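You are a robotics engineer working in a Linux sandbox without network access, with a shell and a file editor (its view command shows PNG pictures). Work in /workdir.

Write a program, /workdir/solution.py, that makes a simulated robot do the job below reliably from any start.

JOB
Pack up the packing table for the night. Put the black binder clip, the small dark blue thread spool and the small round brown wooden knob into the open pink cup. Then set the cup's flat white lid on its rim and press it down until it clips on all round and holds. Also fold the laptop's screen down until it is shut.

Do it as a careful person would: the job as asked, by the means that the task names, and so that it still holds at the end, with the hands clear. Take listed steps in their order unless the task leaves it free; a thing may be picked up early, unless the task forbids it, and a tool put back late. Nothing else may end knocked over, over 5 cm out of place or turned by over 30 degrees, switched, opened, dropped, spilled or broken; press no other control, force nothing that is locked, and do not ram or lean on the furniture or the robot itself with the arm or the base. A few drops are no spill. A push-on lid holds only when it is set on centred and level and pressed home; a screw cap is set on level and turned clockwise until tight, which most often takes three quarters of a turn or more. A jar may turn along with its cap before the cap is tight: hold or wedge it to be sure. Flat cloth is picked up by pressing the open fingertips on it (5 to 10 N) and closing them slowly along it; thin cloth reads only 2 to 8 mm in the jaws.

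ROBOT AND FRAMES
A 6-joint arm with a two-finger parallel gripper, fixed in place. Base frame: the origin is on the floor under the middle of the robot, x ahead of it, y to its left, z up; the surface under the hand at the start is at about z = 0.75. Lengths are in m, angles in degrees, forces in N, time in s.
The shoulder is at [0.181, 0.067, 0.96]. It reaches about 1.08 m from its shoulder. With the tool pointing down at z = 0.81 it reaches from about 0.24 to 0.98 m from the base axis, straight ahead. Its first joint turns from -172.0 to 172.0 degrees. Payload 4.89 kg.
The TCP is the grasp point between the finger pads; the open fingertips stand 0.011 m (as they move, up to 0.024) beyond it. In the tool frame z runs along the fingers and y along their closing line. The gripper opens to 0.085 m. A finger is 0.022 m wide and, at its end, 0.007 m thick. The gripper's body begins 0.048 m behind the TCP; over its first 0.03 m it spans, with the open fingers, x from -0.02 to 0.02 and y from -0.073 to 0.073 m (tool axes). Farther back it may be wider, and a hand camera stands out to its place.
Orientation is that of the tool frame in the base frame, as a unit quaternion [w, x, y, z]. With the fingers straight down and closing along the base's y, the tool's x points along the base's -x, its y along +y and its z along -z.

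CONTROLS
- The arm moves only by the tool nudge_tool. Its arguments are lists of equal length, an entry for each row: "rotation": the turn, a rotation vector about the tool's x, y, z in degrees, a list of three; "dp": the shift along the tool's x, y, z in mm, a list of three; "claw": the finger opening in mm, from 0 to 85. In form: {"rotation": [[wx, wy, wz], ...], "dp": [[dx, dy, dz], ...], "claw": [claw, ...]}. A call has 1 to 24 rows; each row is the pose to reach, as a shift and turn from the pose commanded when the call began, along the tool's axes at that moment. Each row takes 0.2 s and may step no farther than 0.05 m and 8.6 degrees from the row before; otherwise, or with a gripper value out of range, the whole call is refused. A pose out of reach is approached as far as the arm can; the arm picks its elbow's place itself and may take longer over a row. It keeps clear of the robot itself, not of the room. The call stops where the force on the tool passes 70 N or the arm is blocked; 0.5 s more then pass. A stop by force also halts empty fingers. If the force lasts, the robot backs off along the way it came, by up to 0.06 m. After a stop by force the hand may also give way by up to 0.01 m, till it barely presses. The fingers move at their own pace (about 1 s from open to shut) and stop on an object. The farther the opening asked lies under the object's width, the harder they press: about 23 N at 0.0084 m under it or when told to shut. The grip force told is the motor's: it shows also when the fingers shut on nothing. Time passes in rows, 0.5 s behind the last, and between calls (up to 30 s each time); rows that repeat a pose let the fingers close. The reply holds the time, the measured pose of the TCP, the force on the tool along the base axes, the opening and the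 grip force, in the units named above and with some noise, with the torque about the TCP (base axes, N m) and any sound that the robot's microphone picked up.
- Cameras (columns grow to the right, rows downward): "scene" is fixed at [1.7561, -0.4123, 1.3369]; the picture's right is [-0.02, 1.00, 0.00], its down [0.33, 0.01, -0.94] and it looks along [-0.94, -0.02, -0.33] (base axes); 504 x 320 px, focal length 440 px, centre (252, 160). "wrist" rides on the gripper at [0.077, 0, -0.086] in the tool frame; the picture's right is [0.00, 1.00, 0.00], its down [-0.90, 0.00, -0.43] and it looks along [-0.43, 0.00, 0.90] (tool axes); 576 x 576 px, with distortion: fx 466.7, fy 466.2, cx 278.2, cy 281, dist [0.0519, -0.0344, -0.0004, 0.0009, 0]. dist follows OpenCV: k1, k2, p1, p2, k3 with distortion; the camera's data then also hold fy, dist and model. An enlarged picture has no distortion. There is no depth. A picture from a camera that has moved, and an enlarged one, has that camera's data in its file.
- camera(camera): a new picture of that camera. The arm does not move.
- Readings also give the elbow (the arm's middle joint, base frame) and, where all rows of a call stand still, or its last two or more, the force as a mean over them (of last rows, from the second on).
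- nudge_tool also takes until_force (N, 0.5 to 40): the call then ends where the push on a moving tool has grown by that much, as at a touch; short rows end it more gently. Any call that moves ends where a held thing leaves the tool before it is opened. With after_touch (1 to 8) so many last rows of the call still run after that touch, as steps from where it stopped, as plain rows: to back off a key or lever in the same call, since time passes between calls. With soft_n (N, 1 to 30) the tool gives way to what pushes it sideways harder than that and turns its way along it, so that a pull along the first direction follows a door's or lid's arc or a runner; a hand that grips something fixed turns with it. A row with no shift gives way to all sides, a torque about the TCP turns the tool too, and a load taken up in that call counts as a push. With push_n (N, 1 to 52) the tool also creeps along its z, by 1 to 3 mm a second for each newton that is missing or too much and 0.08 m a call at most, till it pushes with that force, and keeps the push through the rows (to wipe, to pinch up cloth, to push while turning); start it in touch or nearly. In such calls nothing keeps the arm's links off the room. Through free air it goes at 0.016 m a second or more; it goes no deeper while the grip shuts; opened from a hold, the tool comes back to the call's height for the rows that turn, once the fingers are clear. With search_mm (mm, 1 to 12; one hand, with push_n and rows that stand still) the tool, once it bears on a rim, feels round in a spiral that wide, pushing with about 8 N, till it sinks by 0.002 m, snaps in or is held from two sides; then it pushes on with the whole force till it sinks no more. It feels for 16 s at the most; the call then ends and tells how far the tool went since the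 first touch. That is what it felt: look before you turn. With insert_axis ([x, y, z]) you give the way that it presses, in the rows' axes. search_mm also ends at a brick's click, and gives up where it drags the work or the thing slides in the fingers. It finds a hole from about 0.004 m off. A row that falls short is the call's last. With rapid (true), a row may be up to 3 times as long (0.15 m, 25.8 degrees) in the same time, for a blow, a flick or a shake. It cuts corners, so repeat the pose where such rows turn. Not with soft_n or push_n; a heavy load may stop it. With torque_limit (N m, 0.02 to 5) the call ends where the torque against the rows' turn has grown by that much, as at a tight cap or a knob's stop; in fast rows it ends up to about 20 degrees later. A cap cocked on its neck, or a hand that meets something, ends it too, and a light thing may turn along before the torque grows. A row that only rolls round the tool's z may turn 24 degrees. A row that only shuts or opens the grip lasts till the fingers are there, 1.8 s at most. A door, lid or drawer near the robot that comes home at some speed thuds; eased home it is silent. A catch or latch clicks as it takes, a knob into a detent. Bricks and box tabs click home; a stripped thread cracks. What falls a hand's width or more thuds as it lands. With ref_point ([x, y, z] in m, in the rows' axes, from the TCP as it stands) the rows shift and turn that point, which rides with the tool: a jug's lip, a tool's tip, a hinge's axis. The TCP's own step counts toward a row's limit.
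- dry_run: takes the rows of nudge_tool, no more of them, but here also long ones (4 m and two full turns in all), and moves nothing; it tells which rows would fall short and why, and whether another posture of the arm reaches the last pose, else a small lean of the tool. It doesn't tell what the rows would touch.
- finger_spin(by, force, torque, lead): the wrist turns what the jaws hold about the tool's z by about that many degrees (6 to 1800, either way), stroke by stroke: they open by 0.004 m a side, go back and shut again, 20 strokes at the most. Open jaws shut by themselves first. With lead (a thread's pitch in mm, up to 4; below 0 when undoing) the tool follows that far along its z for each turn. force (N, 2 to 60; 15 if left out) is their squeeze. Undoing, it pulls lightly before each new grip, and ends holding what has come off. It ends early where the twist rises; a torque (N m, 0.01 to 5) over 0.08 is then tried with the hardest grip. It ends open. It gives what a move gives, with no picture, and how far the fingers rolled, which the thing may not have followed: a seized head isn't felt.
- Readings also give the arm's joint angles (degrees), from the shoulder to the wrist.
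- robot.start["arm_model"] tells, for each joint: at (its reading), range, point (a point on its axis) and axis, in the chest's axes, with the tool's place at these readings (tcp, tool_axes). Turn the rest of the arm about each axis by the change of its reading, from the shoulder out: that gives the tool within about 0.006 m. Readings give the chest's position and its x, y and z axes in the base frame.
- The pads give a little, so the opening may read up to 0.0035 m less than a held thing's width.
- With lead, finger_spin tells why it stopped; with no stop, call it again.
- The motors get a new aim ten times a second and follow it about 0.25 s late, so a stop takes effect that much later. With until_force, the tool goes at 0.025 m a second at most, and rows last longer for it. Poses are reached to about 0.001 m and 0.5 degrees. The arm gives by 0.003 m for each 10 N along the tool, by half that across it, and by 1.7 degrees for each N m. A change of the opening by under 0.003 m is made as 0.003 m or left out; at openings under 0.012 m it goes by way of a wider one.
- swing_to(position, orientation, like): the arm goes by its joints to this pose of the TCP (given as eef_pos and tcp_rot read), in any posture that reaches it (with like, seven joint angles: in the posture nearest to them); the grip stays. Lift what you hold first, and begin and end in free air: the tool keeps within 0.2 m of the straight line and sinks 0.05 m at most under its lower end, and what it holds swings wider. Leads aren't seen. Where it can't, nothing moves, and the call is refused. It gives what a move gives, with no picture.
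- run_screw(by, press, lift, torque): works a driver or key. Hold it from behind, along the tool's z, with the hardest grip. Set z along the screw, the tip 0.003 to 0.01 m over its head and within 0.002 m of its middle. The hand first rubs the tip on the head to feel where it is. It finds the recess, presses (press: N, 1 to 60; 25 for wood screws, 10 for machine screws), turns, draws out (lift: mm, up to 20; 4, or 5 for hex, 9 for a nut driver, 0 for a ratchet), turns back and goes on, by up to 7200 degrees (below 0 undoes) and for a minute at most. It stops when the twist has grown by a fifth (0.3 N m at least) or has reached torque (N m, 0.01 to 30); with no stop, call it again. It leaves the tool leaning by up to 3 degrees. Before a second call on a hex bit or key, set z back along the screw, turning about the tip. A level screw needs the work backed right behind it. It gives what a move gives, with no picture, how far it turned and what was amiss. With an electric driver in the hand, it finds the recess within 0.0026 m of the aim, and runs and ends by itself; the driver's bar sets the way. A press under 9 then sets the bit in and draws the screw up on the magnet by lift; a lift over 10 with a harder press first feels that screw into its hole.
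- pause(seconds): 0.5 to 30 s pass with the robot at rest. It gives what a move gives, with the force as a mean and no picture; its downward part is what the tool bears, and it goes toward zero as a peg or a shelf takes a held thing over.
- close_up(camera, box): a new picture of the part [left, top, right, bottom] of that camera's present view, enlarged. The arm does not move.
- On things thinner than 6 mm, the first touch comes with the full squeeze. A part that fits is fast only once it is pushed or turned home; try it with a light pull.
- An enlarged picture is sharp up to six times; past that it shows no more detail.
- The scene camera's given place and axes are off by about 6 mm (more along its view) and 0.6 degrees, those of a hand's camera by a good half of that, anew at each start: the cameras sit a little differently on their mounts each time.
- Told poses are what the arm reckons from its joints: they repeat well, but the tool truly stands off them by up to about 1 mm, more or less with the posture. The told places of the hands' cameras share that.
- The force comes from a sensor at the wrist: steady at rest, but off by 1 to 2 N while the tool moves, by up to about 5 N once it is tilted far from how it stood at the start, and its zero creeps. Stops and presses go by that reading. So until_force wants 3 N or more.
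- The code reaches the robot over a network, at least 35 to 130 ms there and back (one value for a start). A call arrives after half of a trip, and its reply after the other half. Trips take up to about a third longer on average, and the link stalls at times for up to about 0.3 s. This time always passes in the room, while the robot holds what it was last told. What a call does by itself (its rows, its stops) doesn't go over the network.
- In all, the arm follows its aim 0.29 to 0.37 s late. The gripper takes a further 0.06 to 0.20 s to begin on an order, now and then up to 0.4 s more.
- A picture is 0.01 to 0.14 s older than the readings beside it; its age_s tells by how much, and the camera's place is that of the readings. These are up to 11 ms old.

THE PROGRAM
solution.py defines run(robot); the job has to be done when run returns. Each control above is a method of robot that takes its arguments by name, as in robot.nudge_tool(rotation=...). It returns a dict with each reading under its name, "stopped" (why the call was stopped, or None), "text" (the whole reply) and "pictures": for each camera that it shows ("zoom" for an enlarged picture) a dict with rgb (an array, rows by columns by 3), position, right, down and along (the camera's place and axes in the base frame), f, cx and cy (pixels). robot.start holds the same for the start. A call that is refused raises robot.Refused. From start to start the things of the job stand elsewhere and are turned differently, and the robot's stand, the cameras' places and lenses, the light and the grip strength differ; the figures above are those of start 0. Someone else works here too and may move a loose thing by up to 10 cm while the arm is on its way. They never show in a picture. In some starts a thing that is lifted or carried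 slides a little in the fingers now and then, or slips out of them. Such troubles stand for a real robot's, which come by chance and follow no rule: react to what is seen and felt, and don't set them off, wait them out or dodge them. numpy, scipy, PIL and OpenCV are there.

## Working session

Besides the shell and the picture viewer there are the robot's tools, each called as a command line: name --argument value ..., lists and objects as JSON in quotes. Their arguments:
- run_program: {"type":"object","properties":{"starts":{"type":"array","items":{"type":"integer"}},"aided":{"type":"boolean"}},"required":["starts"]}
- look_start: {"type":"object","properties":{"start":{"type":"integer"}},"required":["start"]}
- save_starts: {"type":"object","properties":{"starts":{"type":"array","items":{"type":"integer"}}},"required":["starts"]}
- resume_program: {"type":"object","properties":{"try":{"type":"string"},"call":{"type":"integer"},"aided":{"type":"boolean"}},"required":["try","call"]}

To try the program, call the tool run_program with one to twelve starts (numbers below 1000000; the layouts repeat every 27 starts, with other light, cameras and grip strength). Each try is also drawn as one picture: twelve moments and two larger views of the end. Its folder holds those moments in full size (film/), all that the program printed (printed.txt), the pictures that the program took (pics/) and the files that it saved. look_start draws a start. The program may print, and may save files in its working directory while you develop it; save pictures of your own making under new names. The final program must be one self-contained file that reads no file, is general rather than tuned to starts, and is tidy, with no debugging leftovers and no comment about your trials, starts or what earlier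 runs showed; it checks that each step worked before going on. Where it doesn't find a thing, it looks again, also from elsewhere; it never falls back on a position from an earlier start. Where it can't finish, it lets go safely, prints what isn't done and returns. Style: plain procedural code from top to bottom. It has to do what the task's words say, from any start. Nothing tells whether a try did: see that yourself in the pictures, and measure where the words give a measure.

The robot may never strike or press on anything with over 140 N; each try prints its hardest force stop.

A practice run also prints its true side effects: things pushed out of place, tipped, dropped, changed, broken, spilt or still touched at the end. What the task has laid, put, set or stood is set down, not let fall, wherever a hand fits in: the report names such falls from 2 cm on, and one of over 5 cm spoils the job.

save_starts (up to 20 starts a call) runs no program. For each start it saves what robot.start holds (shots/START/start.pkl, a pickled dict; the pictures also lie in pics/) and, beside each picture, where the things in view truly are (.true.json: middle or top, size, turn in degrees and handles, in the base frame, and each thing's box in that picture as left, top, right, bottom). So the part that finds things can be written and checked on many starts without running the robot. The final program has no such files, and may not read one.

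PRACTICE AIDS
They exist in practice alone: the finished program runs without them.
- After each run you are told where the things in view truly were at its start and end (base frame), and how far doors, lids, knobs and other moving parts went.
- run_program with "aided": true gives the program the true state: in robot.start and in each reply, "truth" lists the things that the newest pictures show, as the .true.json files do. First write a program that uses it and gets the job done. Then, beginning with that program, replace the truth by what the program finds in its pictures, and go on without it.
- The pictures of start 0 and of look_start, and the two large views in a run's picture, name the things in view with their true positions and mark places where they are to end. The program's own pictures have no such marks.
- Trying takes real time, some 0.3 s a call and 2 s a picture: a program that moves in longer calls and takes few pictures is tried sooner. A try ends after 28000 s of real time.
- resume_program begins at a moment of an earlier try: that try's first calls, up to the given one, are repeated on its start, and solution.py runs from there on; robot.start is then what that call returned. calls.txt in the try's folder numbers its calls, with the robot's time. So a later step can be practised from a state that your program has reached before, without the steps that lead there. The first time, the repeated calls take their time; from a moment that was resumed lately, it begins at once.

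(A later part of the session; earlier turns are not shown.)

```bash
cd /workdir && wc -l src/*.py && cat src/a_head.py src/b_cam.py
```

```text
   88 src/a_head.py
  125 src/b_cam.py
  341 src/c_find.py
  268 src/d_move.py
  170 src/e_items.py
  201 src/f_lid.py
   93 src/g_laptop.py
   32 src/z_run.py
 1318 total
"""Pack the table: clip, spool and knob into the cup, lid on, laptop shut."""
from itertools import product

import cv2
import numpy as np
from scipy.optimize import differential_evolution, least_squares
from scipy.spatial.transform import Rotation

# Sizes of the things, in metres.
TABLE_Z = 0.75
CUP_R, FOOT_R, RIM_Z = 0.045, 0.0372, 0.819
LID_R, LID_H, LID_FACET = 0.049, 0.0094, 22.5
LAPTOP_W, LAPTOP_D, DECK_Z, HINGE_Z = 0.32, 0.22, 0.764, 0.767
RADIUS = {'clip': 0.018, 'spool': 0.0135, 'knob': 0.014, 'cup': CUP_R, 'lid': LID_R}
HEIGHT = {'clip': 0.017, 'spool': 0.030, 'knob': 0.024, 'cup': RIM_Z - TABLE_Z, 'lid': LID_H}
CLIP_PROFILE = ((-0.010, 0.0), (-0.008, 0.016), (0.005, 0.0125), (0.010, 0.002))
UP = np.array([0.0, 0.0, 1.0])

# Where the arm's first two joints meet.
SHOULDER = np.array([0.06, 0.0, 0.96])

# Poses to look over the table from: x, y, z, yaw, lean.
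STATIONS = ((0.42, 0.0, 1.2, 0, -12), (0.36, -0.33, 1.2, 0, -8), (0.62, -0.42, 1.2, 0, -20),
            (0.38, -0.66, 1.2, -15, -8), (0.38, -0.66, 1.2, -80, 0),
            (0.40, -0.64, 1.06, -130, -10), (0.40, -0.64, 1.06, -60, -10), (0.40, -0.64, 1.06, 20, -10))
MORE_STATIONS = ((0.45, 0.15, 1.12, -90, 0), (0.45, -0.15, 1.12, 70, 0), (0.36, -0.1, 1.08, -20, 0),
                 (0.36, -0.42, 1.02, 0, 15), (0.34, -0.8, 1.1, -45, 0), (0.52, -0.7, 1.12, -70, 0))
MAP_LOW, MAP_HIGH, MAP_CELL = (0.1, -1.2), (1.0, 0.45), 0.005

# The least score of a sighting that is believed.
SURE = {'clip': 0.76, 'spool': 0.5, 'knob': 0.68, 'cup': 0.5, 'lid': 0.55}

# For the small things: the jaws' opening, the distance to look from, the fingertips' height
# over the table, and the spots to try in the cup, ahead of its axis (the clip's: towards its handles).
OPENING, HOVER = 0.058, 0.11
GRIP_HEIGHT = {'clip': 0.006, 'spool': 0.014, 'knob': 0.010}
CUP_SPOTS = {'clip': (-0.008, -0.016, 0.004), 'spool': (0.013, -0.013, 0.0), 'knob': (-0.013, 0.013, 0.0)}

# The hand on the lid: its lean, how high on the skirt its corners bite, how far ahead the lid's middle lies.
LID_LEAN, LID_PINCH, LID_AHEAD = 8, 0.006, 0.0355

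# The hand on the laptop's screen: the fingertips' distance from the hinge, and their twist.
PINCH_RADIUS, PINCH_TWIST = 0.158, 12

# The robot, its latest readings and what is known of the table.
S = {}


def heading(yaw):
    return np.array([np.cos(np.radians(yaw)), np.sin(np.radians(yaw)), 0.0])


def bearing(vector):
    return np.degrees(np.arctan2(vector[1], vector[0]))


def at_height(point, z):
    return np.array([point[0], point[1], z])


def apart(a, b):
    return np.hypot(a[0] - b[0], a[1] - b[1])


def circle(count):
    angles = 2 * np.pi * np.arange(count) / count
    return np.column_stack([np.cos(angles), np.sin(angles), np.zeros(count)])


def tip_length(width):
    """How far the fingertips stand beyond the TCP at this opening."""
    return np.sqrt(0.0575 ** 2 - (0.037 - (0.0853 - width) / 2) ** 2) - 0.033


def tool_axes(yaw, lean=0.0, roll=0.0):
    """Fingers down and leaning towards the heading yaw; the camera is on the opposite side."""
    return Rotation.from_euler('ZYX', [yaw, -lean, roll], degrees=True).as_matrix() @ np.diag([-1.0, 1.0, -1.0])


def ahead_of(tool):
    """The level direction in which the tool leans, away from its camera."""
    return heading(bearing(-tool[:, 0]))


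def lean_of(tool):
    return np.degrees(np.arcsin(abs(tool[2, 0])))


# ---------------------------------------------------------------- pictures

def tones(rgb):
    """Log brightness, red over green and green over blue, against the table's white."""
    logs = np.log(cv2.GaussianBlur(rgb.astype(np.float32), (0, 0), 0.8) + 6)
    bright = logs.mean(axis=2)
    sound = rgb.max(axis=2) < 245
    white = np.median(logs[sound & (bright >= np.percentile(bright[sound], 65))], axis=0)
    cast = S.setdefault('cast', white - white.mean())
    logs = logs - cast - white.mean()
    return logs.mean(axis=2), logs[..., 0] - logs[..., 1], logs[..., 1] - logs[..., 2]


def mounted(view, mount):
    """The view with the camera's corrections applied: turn and shift on its mount, tilt to the table."""
    axes = view['told_axes']
    tilt = Rotation.from_rotvec([mount[6], mount[7], 0]).as_matrix()
    return dict(view, axes=tilt @ axes @ Rotation.from_rotvec(mount[:3]).as_matrix(),
                eye=view['told_eye'] + axes @ mount[3:6])


def make_view(picture, tcp, tool, width):
    axes = np.column_stack([picture['right'], picture['down'], picture['along']])
    view = {'told_axes': Rotation.from_matrix(axes).as_matrix(),
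            'told_eye': tcp + tool @ S['camera_place'],
            'lens': np.array([[picture['f'], 0, picture['cx']],
                              [0, picture['fy'], picture['cy']], [0, 0, 1]]),
            'dist': np.array(picture['dist'], float)}
    view['bright'], view['red'], view['yellow'] = tones(picture['rgb'])
    view = mounted(view, S['mount'])
    view['open'] = np.ones(view['bright'].shape, np.uint8)
    half, tip = width / 2, tip_length(width) + 0.005
    for side in (-1, 1):
        finger = [(sign * x, side * y, z) for sign in (-1, 1) for x, y, z in (
            (0.014, half - 0.003, tip), (0.014, half + 0.018, tip), (0.02, 0.078, -0.03),
            (0.014, half - 0.003, -0.025), (0.02, 0.0, -0.06), (0.02, 0.078, -0.06))]
        outline = cv2.convexHull(project(view, tcp + finger @ tool.T).astype(np.int32))
        cv2.fillConvexPoly(view['open'], outline, 0)
    if width < OPENING - 0.003:
        load = list(product((-0.016, 0.016), (-half, half), (-0.03, tip + 0.008)))
        cv2.fillConvexPoly(view['open'], cv2.convexHull(project(view, tcp + load @ tool.T).astype(np.int32)), 0)
    return view


def project(view, points):
    local = (np.asarray(points, float) - view['eye']) @ view['axes']
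    x, y = np.moveaxis(np.clip(local[..., :2] / np.maximum(local[..., 2:], 1e-3), -1.2, 1.2), -1, 0)
    k1, k2, p1, p2, k3 = view['dist']
    r2 = x * x + y * y
    gain = 1 + r2 * (k1 + r2 * (k2 + r2 * k3))
    bent = np.stack([x * gain + 2 * p1 * x * y + p2 * (r2 + 2 * x * x),
                     y * gain + 2 * p2 * x * y + p1 * (r2 + 2 * y * y)], axis=-1)
    return bent * np.diag(view['lens'])[:2] + view['lens'][:2, 2]


def on_plane(view, pixels, z):
    flat = cv2.undistortPoints(np.asarray(pixels, float).reshape(-1, 1, 2), view['lens'], view['dist'])
    rays = np.column_stack([flat[:, 0], np.ones(len(flat))]) @ view['axes'].T
    return view['eye'] + rays * (z - view['eye'][2]) / np.minimum(rays[:, 2:], -0.05)


def sample(image, pixels):
    """The image's values at an array of pixels; 0 outside it."""
    grid = np.asarray(pixels, np.float32).reshape(len(pixels), -1, 2)
    return cv2.remap(image, grid, None, cv2.INTER_LINEAR).reshape(np.shape(pixels)[:-1])


def plan_grid(low, high, cell, z):
    x, y = np.meshgrid(np.arange(low[0], high[0], cell), np.arange(low[1], high[1], cell), indexing='ij')
    return np.dstack([x, y, np.full_like(x, z)])


def table_like(view):
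    return (view['bright'] > -1.15) & (np.abs(view['red']) < 0.12) & (np.abs(view['yellow']) < 0.16)


def grain_matches(views):
    """Pixels at which pairs of views show the same spot of the table's grain."""
    middle = np.median([on_plane(view, view['lens'][:2, 2], TABLE_Z)[0] for view in views], axis=0)
    grid = plan_grid(middle - 0.3, middle + 0.3, 0.001, TABLE_Z)
    grains, masks, pairs = [], [], []
    for view in views:
        pixels = project(view, grid)
        plan = sample(view['bright'], pixels)
        grains.append(cv2.GaussianBlur(plan, (0, 0), 0.8) - cv2.GaussianBlur(plan, (0, 0), 4))
        mask = cv2.erode(sample(view['open'] & table_like(view), pixels), np.ones((25, 25), np.uint8))
        masks.append(np.pad(mask[27:-27, 27:-27], 27))
    for i in range(len(views)):
        for j in range(i):
            corners = cv2.goodFeaturesToTrack(grains[i], 80, 0.002, 12, mask=masks[i] & masks[j], blockSize=9)
            first, second = [], []
            for col, row in [] if corners is None else corners[:, 0].astype(int):
                fit = cv2.matchTemplate(grains[j][row - 26:row + 27, col - 26:col + 27],
                                        grains[i][row - 12:row + 13, col - 12:col + 13], cv2.TM_CCOEFF_NORMED)
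                a, b = np.unravel_index(fit.argmax(), fit.shape)
                if fit[a, b] < 0.85 or min(a, b) < 1 or max(a, b) > 27:
                    continue
                peak = fit[a - 1:a + 2, b - 1:b + 2]
                slope = np.array([peak[2, 1] - peak[0, 1], peak[1, 2] - peak[1, 0]]) / 2
                cross = (peak[2, 2] + peak[0, 0] - peak[2, 0] - peak[0, 2]) / 4
                curve = np.array([[peak[:, 1] @ [1, -2, 1], cross], [cross, peak[1] @ [1, -2, 1]]])
                if np.linalg.eigvalsh(curve).max() < -0.006:
                    shift = np.array([a, b]) - 14 - np.linalg.solve(curve, slope)
                    first.append(grid[row, col])
                    second.append(grid[row, col] + 0.001 * at_height(shift, 0))
            if first:
                pairs.append((i, j, project(views[i], first), project(views[j], second)))
    return pairs


def calibrate(views):
    """Find how the camera truly sits: the grain has to lie alike in all views."""
    pairs = grain_matches(views)

    def misfit(mount):
        seen = [mounted(view, mount) for view in views]
        gaps = [1000 * (on_plane(seen[i], a, TABLE_Z) - on_plane(seen[j], b, TABLE_Z))[:, :2].ravel()
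                for i, j, a, b in pairs]
        return np.concatenate(gaps + [mount[:6] / 0.02, mount[6:] / 0.002])

    for scale in (2.0, 0.4):
        S['mount'] = least_squares(misfit, S['mount'], loss='cauchy', f_scale=scale, x_scale=0.003).x
    return np.sum(np.abs(misfit(S['mount'])) < 0.5) > 200
```

```bash
cd /workdir && cat src/c_find.py
```

```text
# ------------------------------------------------------- finding the things

def colour_mask(view, name):
    bright, red, yellow = view['bright'], view['red'], view['yellow']
    if name == 'cup':
        mask = (red > 0.5) & (yellow < -0.1)
    elif name == 'knob':
        mask = (red > 0.15) & (red < 0.38) & (yellow > 0.08) & (yellow < 1.3 * red) & (bright > -1.5)
    elif name == 'spool':
        mask = (yellow < -0.2) & (red < 0.05) & (bright < -0.4)
    else:
        small = cv2.resize(np.clip(128 + 60 * bright, 0, 255).astype(np.uint8), None, fx=0.25, fy=0.25)
        around = (cv2.resize(cv2.medianBlur(small, 45), bright.shape[::-1]) - 128.0) / 60
        mask = (bright < np.minimum(around, 0.1) - 0.42) & (np.abs(red) < 0.1) & (np.abs(yellow) < 0.17)
        pixels = np.dstack(np.meshgrid(*map(np.arange, small.shape[::-1]))) * 4
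        table = on_plane(view, pixels, TABLE_Z)[:, 0].reshape(small.shape) > S['front_edge'] + 0.004
        mask &= cv2.resize(table.astype(np.uint8), bright.shape[::-1]) > 0
    return mask & (view['open'] > 0)


def blobs(view, name):
    """Patches of the thing's colour and size, as points at the height of its top."""
    top = TABLE_Z + (0.011 if name == 'clip' else HEIGHT[name])
    per_mm = 0.001 * view['lens'][0, 0] / (view['eye'][2] - top)
    brush = cv2.getStructuringElement(cv2.MORPH_ELLIPSE, (2 * int(2 * per_mm + 0.5) + 1,) * 2)
    mask = colour_mask(view, name).astype(np.uint8)
    masks = [mask]
    if name == 'clip':
        # Glare on the clip's top leaves only a dark border.
        masks.append(cv2.morphologyEx(mask, cv2.MORPH_CLOSE, brush, iterations=4))
    found = []
    for outline in [outline for mask in masks for outline in cv2.findContours(
            cv2.morphologyEx(mask, cv2.MORPH_OPEN, brush), cv2.RETR_EXTERNAL, cv2.CHAIN_APPROX_NONE)[0]]:
        points = on_plane(view, outline, top)
        short, long = np.sort(cv2.minAreaRect(points[:, :2].astype(np.float32))[1]) / (2 * RADIUS[name])
        new = all(apart(points.mean(axis=0), other.mean(axis=0)) > 0.004 for other in found)
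        if new and short > (0.3 if name in ('clip', 'cup') else 0.55) and 0.6 < long < 2.1:
            found.append(points)
    return found


def far_side_centre(view, points, radius):
    """The middle of a round top, from the side that faces away from the camera."""
    middle = points.mean(axis=0)
    away = heading(bearing(middle - view['eye']))
    return middle + away * (np.max((points - middle) @ away) - radius)


def table_share(view, centre):
    """How much of a ring round this place shows evenly lit table."""
    pixels = project(view, at_height(centre, TABLE_Z) + 0.036 * circle(36))
    pixels = pixels[sample(view['open'], pixels) > 0]
    if len(pixels) < 18:
        return 0.0
    bright = sample(view['bright'], pixels)
    table = (sample(table_like(view).astype(np.uint8), pixels) > 0) | (bright > 0)
    return np.mean(table & (bright > np.percentile(bright, 75) - 0.65))


def edge_fit(views, shape, guess, sway, reaches, channel='bright', sign=1):
    """Fit a model's outline to the edges in the views.

    shape(view, values) gives points of the outline and, for each, a point just outside it.
    The channel falls outward (sign 1), rises (-1) or does either (0).
    Returns the values and the share of the outline that fits.
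    """
    values, share = np.array(guess, float), 0.0
    for reach in reaches:
        steps = np.arange(-reach - 1, reach + 1.1, 0.5)
        marks, total = [], 0
        for view in views:
            points, outside = shape(view, values)
            pixels = project(view, points)
            normals = project(view, outside) - pixels
            along = np.roll(pixels, -1, axis=0) - np.roll(pixels, 1, axis=0)
            across = np.column_stack([along[:, 1], -along[:, 0]])
            normals = across * np.sign(np.sum(across * normals, axis=1, keepdims=True))
            normals /= np.linalg.norm(normals, axis=1, keepdims=True) + 1e-9
            lines = pixels[:, None] + steps[None, :, None] * normals[:, None]
            profile = sample(view[channel], lines)
            fall = profile[:, :-4] - profile[:, 4:]
            fall = sign * fall if sign else np.abs(fall)
            best = np.clip(fall.argmax(axis=1), 1, fall.shape[1] - 2)
            before, peak, after = (fall[np.arange(len(best)), best + k] for k in (-1, 0, 1))
            offset = steps[best + 2] + 0.25 * np.clip((after - before) / (2 * peak - before - after + 1e-9), -2, 2)
            seen = sample(view['open'], lines).min(axis=1) > 0
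            good = seen & (peak > 0.025) & (peak >= np.maximum(before, after))
            marks.append((view, good, (pixels + offset[:, None] * normals)[good], normals[good]))
            total += seen.sum()

        def misfit(trial):
            gaps = [np.sum((project(view, shape(view, trial)[0][good]) - edges) * normals, axis=1)
                    for view, good, edges, normals in marks]
            return np.concatenate(gaps + [(trial - guess) / sway])

        values = least_squares(misfit, values, loss='cauchy', f_scale=max(0.5, reach / 6), x_scale=sway).x
        share = np.sum(np.abs(misfit(values)[:-len(values)]) < 1.0) / max(total, 60)
    return values, share


def cup_shape(view, centre):
    """The cup's outline: its foot where its wall faces the camera, its rim elsewhere."""
    ring = circle(120)
    wall_shows = (ring - 0.12 * UP) @ (view['eye'] - centre) > CUP_R
    points = centre + np.where(wall_shows[:, None], FOOT_R * ring - HEIGHT['cup'] * UP, (CUP_R - 0.0003) * ring)
    return points, points + 0.002 * ring


def disc_shape(view, centre):
    points = centre + (LID_R - 0.0009) * circle(120)
    return points, points + 0.002 * circle(120)


def ring_search(view, channel, radius, grid, cell, most):
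    """For each place on a plan grid, how well a disc that is high in the channel fits there."""
    pixels = project(view, grid)
    plan = np.where(sample(view['open'], pixels) > 0, sample(view[channel], pixels), np.nan)
    margin = int(radius / cell) + 5
    padded = np.pad(plan, margin, constant_values=np.nan)
    score = np.zeros(plan.shape)
    for way in circle(48)[:, :2]:
        inner, outer = (np.round(margin + way * (radius + d) / cell).astype(int) for d in (-0.0035, 0.003))
        fall = (padded[inner[0]:, inner[1]:][:plan.shape[0], :plan.shape[1]]
                - padded[outer[0]:, outer[1]:][:plan.shape[0], :plan.shape[1]])
        score += np.nan_to_num(np.clip(fall / most, -1, 1)) / 48
    return score


def cup_fit(view, centre, size):
    """Score and place of the cup within this distance of a guess: its outline has pink inside and none outside."""
    pink = ((view['red'] > 0.27) & (view['yellow'] < 0)).astype(np.float32)

    def scores(centre, shifts):
        outline = cup_shape(view, centre)[0] + shifts[:, None]
        deep, inner, outer = (project(view, outline + d * circle(120)) for d in (-0.009, -0.003, 0.003))
        seen = sample(view['open'], inner) & sample(view['open'], outer)
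        contrast = np.maximum(sample(pink, inner), 0.8 * sample(pink, deep)) - sample(pink, outer)
        return np.sum(seen * contrast, axis=1) / np.maximum(seen.sum(axis=1), 70)

    for reach, cell in ((size, 0.004), (0.008, 0.001)):
        shifts = plan_grid((-reach, -reach), (reach, reach), cell, 0).reshape(-1, 3)
        score = scores(centre, shifts)
        centre = centre + shifts[score > score.max() - 0.02].mean(axis=0)
    centre = edge_fit([view], cup_shape, centre, np.array([0.02, 0.02, 1e-5]), (6, 3), 'red')[0]
    return scores(centre, np.zeros((1, 3)))[0], centre


def cup_in(view):
    for points in sorted(blobs(view, 'cup'), key=len, reverse=True):
        sighting = cup_fit(view, points.mean(axis=0), 0.08)
        if sighting[0] > 0.4:
            return [sighting]
    return []


def white_disc(view, centre):
    inside = project(view, np.vstack([centre + r * circle(16) for r in (0.015, 0.035)]))
    inside = sample(view['bright'], inside)[sample(view['open'], inside) > 0]
    return len(inside) > 12 and np.median(inside) > -0.3 and inside.std() < 0.12


def lid_in(view):
    z = TABLE_Z + LID_H - 0.0017
    middle = on_plane(view, view['lens'][:2, 2], z)[0]
    size = min(0.9 * (view['eye'][2] - z) + 0.03, 0.45)
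    grid = plan_grid(middle - size, middle + size, 0.002, z)
    score = ring_search(view, 'bright', LID_R, grid, 0.002, 0.15)
    if score.max() < 0.55:
        return []
    guess = grid.reshape(-1, 3)[score.argmax()]
    centre, share = edge_fit([view], disc_shape, guess, np.array([0.02, 0.02, 1e-5]), (5, 2))
    return [(score.max(), centre)] if share > 0.45 and white_disc(view, centre) else []


def lid_axes(lid):
    """A lid's pose is the middle of its lower edge and its tilt about x and y."""
    return Rotation.from_rotvec([lid[3], lid[4], 0]).as_matrix()


def lid_shape(view, lid):
    """The lid's outline: its lower edge where its wall faces the camera, its upper edge elsewhere."""
    axes = lid_axes(lid)
    ring = circle(120) @ axes.T
    wall_shows = ring @ (view['eye'] - lid[:3]) > LID_R
    points = lid[:3] + (LID_R - 0.00125) * ring + np.outer(~wall_shows, (LID_H - 0.0005) * axes[:, 2])
    return points, points + 0.002 * ring


def lid_on_rim(view):
    """The pose of the lid if it lies on the cup, else None."""
    view = dict(view, bright=cv2.morphologyEx(view['bright'], cv2.MORPH_CLOSE, np.ones((7, 7))))
    cup = at_height(S['at']['cup'], RIM_Z)
    grid = plan_grid(cup - 0.06, cup + 0.06, 0.002, RIM_Z + 0.002)
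    middle = grid.reshape(-1, 3)[ring_search(view, 'bright', LID_R, grid, 0.002, 0.15).argmax()]

    def contrast(lid):
        points, outside = lid_shape(view, lid)
        inner, outer = (sample(view['bright'], project(view, points + k * (outside - points))) for k in (-0.6, 0.6))
        return np.clip(inner - outer, -0.4, 0.4).mean()

    fits = [edge_fit([view], lid_shape, np.append(middle + shift, [0, 0]),
                     np.array([0.02, 0.02, 0.02, 0.3, 0.3]), (14, 7, 3, 2))
            for shift in [-0.004 * UP, 0.004 * UP, *(0.005 * circle(4))]]
    lid, share = max(fits, key=lambda fit: contrast(fit[0]))
    return lid if share > 0.4 and lid[2] > RIM_Z - 0.015 and white_disc(view, lid[:3] + 0.008 * UP) else None


def cup_under(view, lid):
    """The place of the cup, from what shows of it beside the lid."""
    outline = cv2.convexHull(project(view, lid_shape(view, lid)[1]).astype(np.int32))
    beside = dict(view, open=cv2.fillConvexPoly(view['open'].copy(), outline, 0))
    score, centre = cup_fit(beside, at_height(S['at']['cup'], RIM_Z), 0.016)
    return at_height(centre, TABLE_Z) if score > 0.2 else S['at']['cup']


def cup_below(view):
    """Whether the cup's near wall shows where it should."""
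    cup = S['at']['cup']
    ways = np.array([heading(bearing(view['eye'] - cup) + turn) for turn in range(-60, 61, 10)])
    wall = np.vstack([cup + (FOOT_R + 0.1 * z) * ways + z * UP for z in (0.005, 0.015, 0.025)])
    on, off = (np.mean(sample(view['red'], project(view, points)) > 0.25)
               for points in (wall, cup + (FOOT_R + 0.005) * ways))
    return on > 0.45 and off < 0.2


def clip_fit(view, middle):
    """Score, middle of the body and heading of the handles for a clip near this place."""
    body = np.array([(x, y, z) for y in (-0.016, 0.016) for x, z in CLIP_PROFILE])
    wire = np.array([(x, y, 0.003) for x in np.linspace(0.017, 0.036, 8) for y in (-0.006, 0.006)])
    shifts = plan_grid((-0.007, -0.007), (0.0071, 0.0071), 0.001, 0).reshape(-1, 3)
    base = at_height(middle, TABLE_Z)
    moves = (project(view, base + shifts) - project(view, base))[:, None]
    per_mm = 0.001 * view['lens'][0, 0] / np.linalg.norm(view['eye'] - base)
    best = (-1.0, base, 0.0)
    for yaw in range(0, 360, 4):
        turn = Rotation.from_euler('z', yaw, degrees=True)
        corners = cv2.convexHull(project(view, base + turn.apply(body)).astype(np.float32))[:, 0]
        sides = np.roll(corners, -1, axis=0) - corners
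        lengths = np.linalg.norm(sides, axis=1)
        ends = np.cumsum(lengths)
        stops = np.linspace(0, ends[-1], 48, endpoint=False)
        side = np.searchsorted(ends, stops, side='right')
        along = sides[side] / lengths[side, None]
        outline = corners[side] + along * (stops - ends[side] + lengths[side])[:, None] + moves
        out = 1.6 * per_mm * np.column_stack([along[:, 1], -along[:, 0]])
        contrast = sample(view['bright'], outline + out) - sample(view['bright'], outline - out)
        left, on, right = (sample(view['bright'], project(view, base + turn.apply(wire + (0, d, 0))) + moves)
                           for d in (-0.0018, 0, 0.0018))
        ridge = np.maximum(np.minimum(on - left, on - right), np.minimum(left - on, right - on))
        score = np.clip(contrast / 0.5, -1, 1).mean(axis=1) + 0.4 * np.clip(ridge / 0.12, 0, 1).mean(axis=1)
        if score.max() > best[0]:
            best = (score.max(), base + shifts[score.argmax()], yaw)
    return best


def spot(view, name):
    """The places where this view shows the named thing, best first, as (score, place[, heading])."""
    if name == 'cup':
        return cup_in(view)
    if name == 'lid':
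        return lid_in(view)
    found = []
    for points in blobs(view, name):
        middle = points.mean(axis=0)
        alone, on_laptop = table_share(view, middle), laptop_gaps(np.linspace(middle, view['eye'], 80)).min() < 0.004
        if alone < 0.45 or on_laptop or middle[0] < S['front_edge'] + 0.006:
            continue
        inside = project(view, np.vstack([middle + r * circle(12) for r in (0.004, 0.008, 0.012)]))
        red, yellow = sample(view['red'], inside), sample(view['yellow'], inside)
        if name == 'clip' and np.mean(yellow < -0.17) < 0.1:
            score, place, yaw = clip_fit(view, middle)
            black = np.percentile(sample(view['bright'], inside), 30) < -1.4
            tumbled = name in S['fallen'] and black and alone > 0.6 and gaps(place[None], RADIUS)[0] > 0.005
            found.append((score + 0.4 * tumbled, place, yaw))
        elif name == 'spool' or name == 'knob' and np.median(red) > max(0.17, np.median(yellow) - 0.035):
            short, long = np.sort(cv2.minAreaRect(points[:, :2].astype(np.float32))[1])
            found.append((1 - abs(short / (2 * RADIUS[name]) - 1) - 0.15 * (long / short - 1),
                          far_side_centre(view, points, RADIUS[name] - (0.003 if name == 'knob' else 0.001))))
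    return sorted(found, key=lambda sighting: -sighting[0])


def shows_in_cup(view, name):
    """Whether the named thing is seen inside the cup's rim."""
    rim = project(view, at_height(S['at']['cup'], RIM_Z) + (CUP_R - 0.004) * circle(32))
    inside = cv2.fillConvexPoly(np.zeros_like(view['open']), rim.astype(np.int32), 1)
    red, yellow = view['red'], view['yellow']
    mask = {'clip': (np.abs(red) < 0.2) & (np.abs(yellow) < 0.17),
            'spool': (red < 0.1) & (yellow < -0.2),
            'knob': (red > 0.12) & (red < 0.5) & (yellow > 0.05)}[name]
    patch = cv2.morphologyEx(inside & view['open'] & mask, cv2.MORPH_OPEN, np.ones((7, 7), np.uint8))
    return patch.sum() > 0.015 * inside.sum()


def screen_way(yaw, angle):
    """From the hinge towards the top edge of the screen."""
    return heading(yaw) * np.cos(np.radians(angle)) + UP * np.sin(np.radians(angle))


def laptop_panels(laptop):
    """The corners of the keyboard and of the display; a laptop is (hinge x, hinge y, yaw, angle)."""
    side, face = heading(laptop[2] + 90), screen_way(laptop[2], laptop[3] - 90)
    return [root + np.array([a * way + b * side for a, b in ((near, -half), (far, -half), (far, half), (near, half))])
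            for root, way, near, far, half in (
                (at_height(laptop, DECK_Z), heading(laptop[2]), 0.019, 0.1275, 0.144),
                (at_height(laptop, HINGE_Z) + 0.003 * face, screen_way(*laptop[2:]), 0.016, 0.2068, 0.1495))]


def laptop_shape(view, laptop):
    points, outside = [], []
    for corners in laptop_panels(laptop):
        for start, end in zip(corners, np.roll(corners, -1, axis=0)):
            points.append(np.linspace(start, end, 26)[1:-1])
            outside.append(points[-1] + 0.02 * ((start + end) / 2 - corners.mean(axis=0)))
    return np.vstack(points), np.vstack(outside)


def laptop_in(view):
    """The open laptop that this view shows from above its keys, or None."""
    bright = cv2.GaussianBlur(view['bright'], (0, 0), 2.5)
    grey = (np.abs(view['red']) < 0.15) & (np.abs(view['yellow']) < 0.25)
    worths = [(np.where(grey & shade, 1, -1) * view['open'])[::4, ::4]
              for shade in ((bright < -0.58) & (bright > -1.6), bright < -1.4)]
    middle = on_plane(view, view['lens'][:2, 2], DECK_Z)[0]

    def mismatch(laptop):
        total = 0
        for worth, pixels in zip(worths, project(view, laptop_panels(laptop))):
            mask = cv2.fillConvexPoly(np.zeros(worth.shape, np.uint8), np.int32(pixels * 4), 1, shift=4)
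            total -= worth[mask > 0].sum()
        return total

    bounds = [(middle[0] - 0.25, middle[0] + 0.25), (middle[1] - 0.25, middle[1] + 0.25), (-90, 90), (85, 140)]
    for seed in range(3):
        rough = differential_evolution(mismatch, bounds, strategy='rand1bin', popsize=12, tol=0.002,
                                       maxiter=150, seed=seed, polish=False).x
        laptop, share = edge_fit([view], laptop_shape, rough, np.array([0.02, 0.02, 5, 10]), (6, 3, 2), sign=-1)
        if share > 0.5:
            return laptop
    return None
```

```bash
cd /workdir && cat src/d_move.py src/e_items.py
```

```text
# ------------------------------------------------------------------ moving

def note(reply):
    w, x, y, z = reply['tcp_rot']
    S.update(tcp=np.array(reply['eef_pos'], float), tool=Rotation.from_quat([x, y, z, w]).as_matrix(),
             width=reply['width'], force=np.array(reply['force'], float), text=reply.get('text', ''))
    return reply.get('stopped')


def between(start, start_tool, goal, goal_tool, step, turn):
    """Poses along a straight line; the wrist turns the way that keeps it within its range."""
    angles = Rotation.from_matrix([tool @ np.diag([-1.0, 1.0, -1.0]) for tool in (start_tool, goal_tool)])
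    first, last = angles.as_euler('ZYX', degrees=True) * [1, -1, 1]
    first[0], last[0] = (first[0] + 225) % 360 - 225, (last[0] + 225) % 360 - 225
    count = int(np.ceil(max(np.linalg.norm(goal - start) / step, np.abs(last - first).sum() / turn, 1)))
    return [(start + (goal - start) * k / count, tool_axes(*(first + (last - first) * k / count)))
            for k in range(1, count + 1)]


def send(poses, **options):
    """Go through the poses. Returns why the arm stopped early, or None."""
    for first in range(0, len(poses), 24):
        tcp, tool, rows = S['tcp'], S['tool'], poses[first:first + 24]
        stopped = note(S['robot'].nudge_tool(
            rotation=[Rotation.from_matrix(tool.T @ axes).as_rotvec(degrees=True).tolist() for _, axes in rows],
            dp=[(1000 * tool.T @ (point - tcp)).tolist() for point, _ in rows],
            claw=[S['claw']] * len(rows), **options))
        if stopped:
            return stopped
    return None


def move(goal, tool=None, step=0.04, **options):
    """Go in a straight line, by this step a row."""
    tool = S['tool'] if tool is None else tool
    return send(between(S['tcp'], S['tool'], np.asarray(goal, float), tool, step, 200 * max(step, 0.015)), **options)


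def settle(goal, tool):
    """Go the last bit to a pose, as exactly as the arm can."""
    for _ in range(3):
        if move(goal, tool, 0.01) or np.linalg.norm(S['tcp'] - goal) < 0.0003:
            break


def jaws(opening):
    S['claw'] = 1000.0 * opening
    send([(S['tcp'], S['tool'])])


def wrist_joints(tcps, tool):
    """For each place of the TCP: the three joints behind the hand, and whether the arm reaches there."""
    outer = tcps - 0.242 * tool[:, 2]
    x, y = (outer - SHOULDER)[:, :2].T
    turn = np.arctan2(y, x) - np.arcsin(0.134 / np.maximum(np.hypot(x, y), 0.2))
    side = np.column_stack([-np.sin(turn), np.cos(turn), np.zeros(len(turn))])
    forward = np.cross(tool[:, 2], side)
    middle = outer - 0.1 * forward / np.linalg.norm(forward, axis=1, keepdims=True)
    inner = middle - 0.134 * side
    reached = (np.hypot(x, y) > 0.2) & (np.linalg.norm(inner - SHOULDER, axis=1) < 0.805)
    return np.stack([outer, middle, inner], axis=1), reached


def hand_shape(width):
    """Balls (x, y, z, radius) in the tool's frame that outline the hand."""
    tip, half = tip_length(width), width / 2
    edge = [(half, tip), (half + 0.007, tip), (half + 0.0135, tip - 0.006), (half + 0.0135, tip - 0.036),
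            (half + 0.031, tip - 0.043), (0.07, -0.075), (0.07, -0.095)]
    outline = np.vstack([np.linspace(a, b, 3)[:-1] for a, b in zip(edge, edge[1:])])
    balls = [(x, side * y, z, 0) for x in (-0.011, 0.011) for side in (-1, 1) for y, z in outline]
    balls += [(0, y, -0.068, 0.02) for y in (-0.04, 0, 0.04)]
    balls += [(0, 0, z, 0.043) for z in (-0.11, -0.14, -0.17, -0.2)]
    balls += [(x, 0, -0.102, 0.026) for x in (-0.035, 0.05, 0.08)]
    return np.array(balls)


def laptop_gaps(points):
    """How far each point is from the laptop's base and screen."""
    gap = np.ones(len(points))
    for angle in () if S['laptop'] is None else (0, S['laptop'][3]):
        yaw = S['laptop'][2]
        axes = np.column_stack([heading(yaw + 90), screen_way(yaw, angle), screen_way(yaw, angle + 90)])
        local = (points - at_height(S['laptop'], HINGE_Z)) @ axes - [0, LAPTOP_D / 2, 0]
        gap = np.minimum(gap, np.max(np.abs(local) - [LAPTOP_W / 2, LAPTOP_D / 2, 0.005], axis=1))
    return gap


def gaps(points, ignore=()):
    """How far each point is from the laptop, the known things and the other things on the table."""
    cells = np.clip((points[:, :2] - MAP_LOW) / MAP_CELL, 0, np.array(S['room'].shape) - 1).astype(int)
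    room = S['room'][cells[:, 0], cells[:, 1]]
    gap = np.maximum(room, points[:, 2] - TABLE_Z - np.clip(0.085 - 2 * room, 0.085, 0.25))
    for name, place in S['at'].items():
        if name not in ignore:
            beside = np.linalg.norm(points[:, :2] - place[:2], axis=1) - RADIUS[name]
            gap = np.minimum(gap, np.maximum(beside, points[:, 2] - TABLE_Z - HEIGHT[name]))
    return np.minimum(gap, laptop_gaps(points))


def trouble(tcps, tool, shape, margin, ignore=()):
    """For each place of the TCP: by how much the hand lacks its margin of room. Out of reach counts as 1."""
    tcps = np.asarray(tcps)
    joints, reached = wrist_joints(tcps, tool)
    points = np.concatenate([tcps[:, None] + shape[:, :3] @ tool.T, joints], axis=1)
    gap = gaps(points.reshape(-1, 3), ignore).reshape(len(tcps), -1) - np.append(shape[:, 3], [0.065] * 3)
    gap = gap.min(axis=1)
    return np.maximum(margin - gap, 0) + 4 * np.maximum(0.004 - gap, 0) + ~reached


def carrying_risk(places):
    """A load goes low and away from the table's edge, but above the rim wherever the cup may stand by now."""
    near_cup = np.linalg.norm((places - S['at']['cup'])[:, :2], axis=1) < 0.15 if 'cup' in S['at'] else False
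    return (25 * (places[:, 2] - TABLE_Z) + 40 * np.maximum(S['front_edge'] + 0.09 - places[:, 0], 0)
            + 200 * near_cup * np.maximum(RIM_Z + 0.05 - places[:, 2], 0))


def route(goal, tool, load):
    """Poses along the straight line, bent in x and z in the cheapest way that leaves the hand room."""
    start = S['tcp']
    shape = np.vstack([hand_shape(max(S['width'], S['claw'] / 1000)), *load])
    line = between(start, S['tool'], goal, tool, 0.02 if len(load) else 0.033, 8)
    line = [(start, S['tool'])] * 10 + line + [(goal, tool)] * 10
    bends = 0.02 * np.array([(x, 0, z) for x in range(-12, 5) for z in range(-6, 13)])
    changes = bends[:, None] - bends
    straight = np.linalg.norm(bends, axis=1).argmin()
    total, sources = np.where(np.arange(len(bends)) == straight, 0, np.inf), []
    for (before, _), (point, axes) in zip(line, line[1:]):
        places = point + bends
        rate = 1 + 1000 * trouble(places, axes, shape, 0.025) + (carrying_risk(places) if len(load) else 0)
        rate[places[:, 2] < min(start[2], goal[2]) - 0.001] = np.inf
        costs = total + rate[:, None] * (np.linalg.norm(changes + point - before, axis=2) + 0.005)
        costs[np.abs(changes).max(axis=2) > 0.03] = np.inf
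        sources.append(costs.argmin(axis=1))
        total = costs.min(axis=1)
    picks = [straight]
    for source in sources[::-1]:
        picks.insert(0, source[picks[0]])
    points = np.array([point for point, _ in line]) + bends[picks]
    points[1:-1] = (points[:-2] + 2 * points[1:-1] + points[2:]) / 4
    return [(points[k], line[k][1]) for k in range(1, len(line))
            if np.linalg.norm(points[k] - points[k - 1]) > 1e-6 or line[k][1] is not line[k - 1][1]]


def travel(goal, tool, load=()):
    """Go round or over what stands in the way, with a load that is given as balls."""
    return send(route(goal, tool, load))


# ----------------------------------------------------------------- looking

def look():
    """A picture from the hand's camera, once the arm stands still."""
    send([(S['tcp'], S['tool'])])
    return make_view(S['robot'].camera(camera='wrist')['pictures']['wrist'], S['tcp'], S['tool'], S['width'])


def look_from(x, y, z, yaw, lean):
    S['claw'] = 85.0
    travel(np.array([x, y, z]), tool_axes(yaw, lean))
    return look()


def remember(name, sighting):
    S['at'][name] = at_height(sighting[1], TABLE_Z)
    if name == 'clip':
        S['clip_yaw'] = sighting[2]


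def believe(name, sightings):
    """Note the place that the sightings agree on best. Returns whether there is one."""
    sure = [sighting for sighting in sightings if sighting[0] > SURE[name]]
    if sure:
        remember(name, max(sure, key=lambda one: 4 * one[0] + sum(
            other[0] for other in sure if apart(one[1], other[1]) < 0.012)))
    return bool(sure)


def follow(view, name):
    """Whether the view shows the thing near its last place; if so, its new place is noted."""
    for sighting in spot(view, name):
        shift = apart(sighting[1], S['at'][name])
        if sighting[0] > SURE[name] - (0.2 if shift < 0.012 else 0) and shift < 0.16:
            remember(name, sighting)
            return True
    return False


def front_edge(views):
    """The x at which the table begins."""
    grid = plan_grid(MAP_LOW, MAP_HIGH, MAP_CELL, TABLE_Z)
    light = np.any([sample(view['open'] & (view['bright'] > -0.45), project(view, grid)) for view in views], axis=0)
    return grid[np.argmax(light.mean(axis=1) > 0.5), 0, 0]


def map_table(views):
    """For each spot of the table: how far it is from anything that is no part of the job."""
    grid = plan_grid(MAP_LOW, MAP_HIGH, MAP_CELL, TABLE_Z)
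    clear = grid[..., 0] < S['front_edge'] + 0.015
    for view in views:
        cup = cv2.dilate(colour_mask(view, 'cup').astype(np.uint8), np.ones((9, 9), np.uint8))
        clear |= sample(view['open'] & (table_like(view) | (view['bright'] > 0) | cup), project(view, grid)) > 0
    for name, place in S['at'].items():
        clear |= np.linalg.norm(grid - place, axis=2) < RADIUS[name] + 0.018
    if S['laptop'] is not None:
        local = grid - at_height(S['laptop'], TABLE_Z)
        clear |= ((np.abs(local @ heading(S['laptop'][2]) - 0.04) < LAPTOP_D - 0.02)
                  & (np.abs(local @ heading(S['laptop'][2] + 90)) < LAPTOP_W / 2 + 0.025))
    clear = cv2.medianBlur(clear.astype(np.uint8), 5)
    outside, inside = (cv2.distanceTransform(mask, cv2.DIST_L2, 5) for mask in (clear, 1 - clear))
    S['room'] = MAP_CELL * (outside - inside - 0.5)


def survey():
    """Look over the whole table, calibrate the camera and find the things."""
    views = [look_from(*station) for station in STATIONS]
    if not calibrate(views[3:]):
        print('The camera could not be calibrated on the table.')
    views = [mounted(view, S['mount']) for view in views]
    S['front_edge'] = front_edge(views)
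    S['laptop'] = laptop_in(views[2])
    if S['laptop'] is None:
        find_laptop()
    for name in RADIUS:
        believe(name, [sighting for view in views for sighting in spot(view, name)])
    map_table(views)


def search(name, last=None):
    """Look for a thing that is not where it was: first above its last place, then all over the table."""
    stations = list(MORE_STATIONS + STATIONS[:5])
    last = S['at'].pop(name, last)
    if last is not None:
        yaw = bearing(last - SHOULDER)
        stations.sort(key=lambda station: apart(station, last))
        stations = [(*(last - 0.06 * heading(yaw))[:2], 1.06, yaw + turn, 0) for turn in (0, -50)] + stations
    sightings = []
    for station in stations:
        sightings += spot(look_from(*station), name)
        if any(sighting[0] > SURE[name] + 0.1 for sighting in sightings):
            break
    return believe(name, sightings)


def close_look(name, plan):
    """Bring the hand to the pose that plan() gives and see the thing from there, following it if it has moved.

    Returns the view, or None if the thing is not to be found.
    """
    for _ in range(6):
        if name not in S['at'] and not search(name):
            return None
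        before = S['at'][name]
        S['claw'] = 85.0
        travel(*plan())
        view = look()
        shifted = 0.0
        for other in list(S['at']):
            old = S['at'][other]
            if follow(view, other):
                shifted = max(shifted, apart(old, S['at'][other]))
        if S['at'][name] is before:
            if not search(name):
                return None
        elif shifted < 0.012:
            return view
    return None


# ------------------------------------------------- small things into the cup

def grasp_point(name, tool):
    """Where the TCP goes for the pads to take the upper part of the thing."""
    place = S['at'][name] + (0.002 * heading(S['clip_yaw']) if name == 'clip' else 0)
    slant = 0.011 * abs(tool[2, 0]) + 0.037 * abs(tool[2, 1])
    pads = max(0.006 if name in S['fallen'] else GRIP_HEIGHT[name], 0.003 + slant) + 0.006 * abs(tool[2, 2])
    return at_height(place, TABLE_Z + pads) - (tip_length(0.03) - 0.006) * tool[:, 2]


def plan_grasp(name):
    """The pose above the thing from which the fingers can come down on it with most room."""
    outward = bearing(S['at'][name] - SHOULDER)
    yaws = np.arange(-165, 76, 15) if name != 'clip' else S['clip_yaw'] + np.arange(-540, 181, 180)
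    shape = hand_shape(OPENING)
    # The clip is taken with the lean that the hand needs at the cup, so that it lands flat there.
    best_lean = lean_of(plan_release()) if name == 'clip' else 0

    def cost(option):
        yaw, lean, roll = option
        tool = tool_axes(*option)
        way = grasp_point(name, tool) - np.outer([0, 0.03, 0.07, HOVER], tool[:, 2])
        return (1000 * trouble(way, tool, shape, 0.018, [name]).sum()
                + 0.3 * abs(lean - best_lean) + abs(roll) + 0.04 * abs(yaw - outward))

    tool = tool_axes(*min(product([yaw for yaw in yaws if -165 <= yaw <= 75],
                                  (0, 10, 20, 30, 40, -10, -20), (0, -15, 15)), key=cost))
    return grasp_point(name, tool) - HOVER * tool[:, 2], tool


def holding():
    return 0.008 < S['width'] < OPENING - 0.003


def pick(name):
    """Take the thing and lift it a little. Returns whether it is in the hand."""
    tool = S['tool']
    if name == 'clip':
        twist = (S['clip_yaw'] - bearing(np.cross(tool[:, 1], UP)) + 90) % 180 - 90
        tool = Rotation.from_euler('z', twist, degrees=True).as_matrix() @ tool
        S['handles_ahead'] = -np.sign(heading(S['clip_yaw']) @ tool[:, 0])
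    point = grasp_point(name, tool)
    S['claw'] = 1000 * OPENING
    move(point - 0.07 * tool[:, 2], tool, 0.02)
    if move(point, tool, 0.005, until_force=4):
        move(S['tcp'] - 0.003 * tool[:, 2])
    if np.linalg.norm(S['tcp'] - point) < 0.016:
        jaws(0)
        if holding():
            move(point - 0.03 * tool[:, 2], tool, 0.015)
    if holding() and S['claw'] == 0:
        return True
    jaws(OPENING)
    move(point - HOVER * tool[:, 2], tool, 0.02)
    return False


def release_point(tool, offset, depth=1.0):
    """Where the TCP goes for the fingertips to be this deep in the cup and this far ahead, as far as they fit."""
    lean = np.radians(lean_of(tool))
    depth = min(depth, 0.039 * np.cos(lean) - 0.011 * np.sin(lean))
    offset = max(offset, depth * np.tan(lean) - 0.016)
    return at_height(S['at']['cup'], RIM_Z - depth) + offset * ahead_of(tool) - tip_length(0.03) * tool[:, 2]


def plan_release():
    """The most upright tool that reaches into the cup."""
    outward = bearing(S['at']['cup'] - SHOULDER)

    def cost(option):
        tool = tool_axes(outward + option[0], option[1])
        way = release_point(tool, 0.012) + np.outer([0, 0.07, 0.14], UP)
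        return 1000 * trouble(way, tool, hand_shape(0.04), 0.015, ['cup']).sum() + option[1] + 0.05 * abs(option[0])

    turn, lean = min(product(range(-60, 61, 15), range(0, 41, 2)), key=cost)
    return tool_axes(outward + turn, lean)


def above_cup(rise):
    tool = plan_release()
    return release_point(tool, 0) + rise * UP, tool


def carry_to_cup(load):
    """Bring the load above the cup. Returns whether it is there and the cup is seen below it."""
    for _ in range(3):
        before = S['at']['cup']
        travel(*above_cup(0.075), load)
        if not holding():
            return False
        if follow(look(), 'cup') and apart(before, S['at']['cup']) < 0.01:
            return holding()
        if S['at']['cup'] is before:
            move(S['tcp'] + 0.14 * UP - 0.03 * ahead_of(S['tool']), None, 0.02)
            if not holding() or not follow(look(), 'cup'):
                return False
    return False


def lower_into_cup(tool, offset, force, least):
    """Lower the load till it touches, let go if the fingertips are at least this deep, and come out.

    Returns how deep they came.
    """
    top = release_point(tool, offset, -0.022)
    move(top, tool, 0.01)
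    if holding() and move(release_point(tool, offset), tool, 0.004, until_force=force) and holding():
        move(S['tcp'] + 0.001 * UP)
    depth = top[2] - 0.022 - S['tcp'][2]
    if holding() and depth > least:
        jaws(S['width'] + 0.008)
    move(top + 0.008 * UP, tool, 0.012)
    return depth


def release_in_cup(name):
    """Find a spot in the cup where the thing lies under the rim. Returns whether it was let go of there."""
    tool, depths = S['tool'], {}
    for offset in np.multiply(CUP_SPOTS[name], S['handles_ahead'] if name == 'clip' else 1):
        if S['claw'] == 0 and holding():
            depths[offset] = lower_into_cup(tool, offset, 3, 0.017)
    if S['claw'] == 0 and holding() and name != 'clip':
        # The things inside stand in the way everywhere: ease them aside where they are lowest.
        lower_into_cup(tool, max(depths, key=depths.get), 7, 0.004)
    return S['claw'] > 0


def put_down(load):
    """Set what the hand holds on the nearest free spot of the table."""
    tool, shape = S['tool'], np.vstack([hand_shape(0.085), *load])
    spots = plan_grid(S['tcp'] - 0.3, S['tcp'] + 0.3, 0.02, TABLE_Z + 0.04).reshape(-1, 3)
    spots = spots[spots[:, 0] > S['front_edge'] + 0.08]
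    spot = spots[np.argmin(10 * trouble(spots, tool, shape, 0.07) + np.linalg.norm(spots - S['tcp'], axis=1))]
    travel(spot + 0.03 * UP, tool, load)
    move(at_height(spot, TABLE_Z), tool, 0.004, until_force=3)
    jaws(min(S['width'] + 0.02, 0.085))
    move(spot + 0.08 * UP, tool, 0.02)


def lies_in_cup(name):
    view = close_look('cup', lambda: above_cup(0.14))
    return view is not None and shows_in_cup(view, name)


def pack(name):
    """Put the thing into the cup. Returns whether it is there."""
    for _ in range(8):
        if 'cup' not in S['at'] and not search('cup') or close_look(name, lambda: plan_grasp(name)) is None:
            break
        if not pick(name):
            continue
        del S['at'][name]
        load = [(x, 0, 0.026, 0.016) for x in ([0, -0.03 * S['handles_ahead']] if name == 'clip' else [0])]
        released = carry_to_cup(load) and release_in_cup(name)
        if S['claw'] == 0 and holding():
            put_down(load)
            S['at'][name] = at_height(S['tcp'], TABLE_Z)
            search('cup')
            continue
        last = S['tcp']
        move(last - 0.04 * S['tool'][:, 2])
        S['fallen'].add(name)
        if apart(last, S['at']['cup']) < 0.1 and lies_in_cup(name):
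            return True
        if not search(name, last):
            # It may lie hidden under the others.
            return released or 'cup' in S['at'] and lies_in_cup(name)
    return 'cup' in S['at'] and lies_in_cup(name)
```

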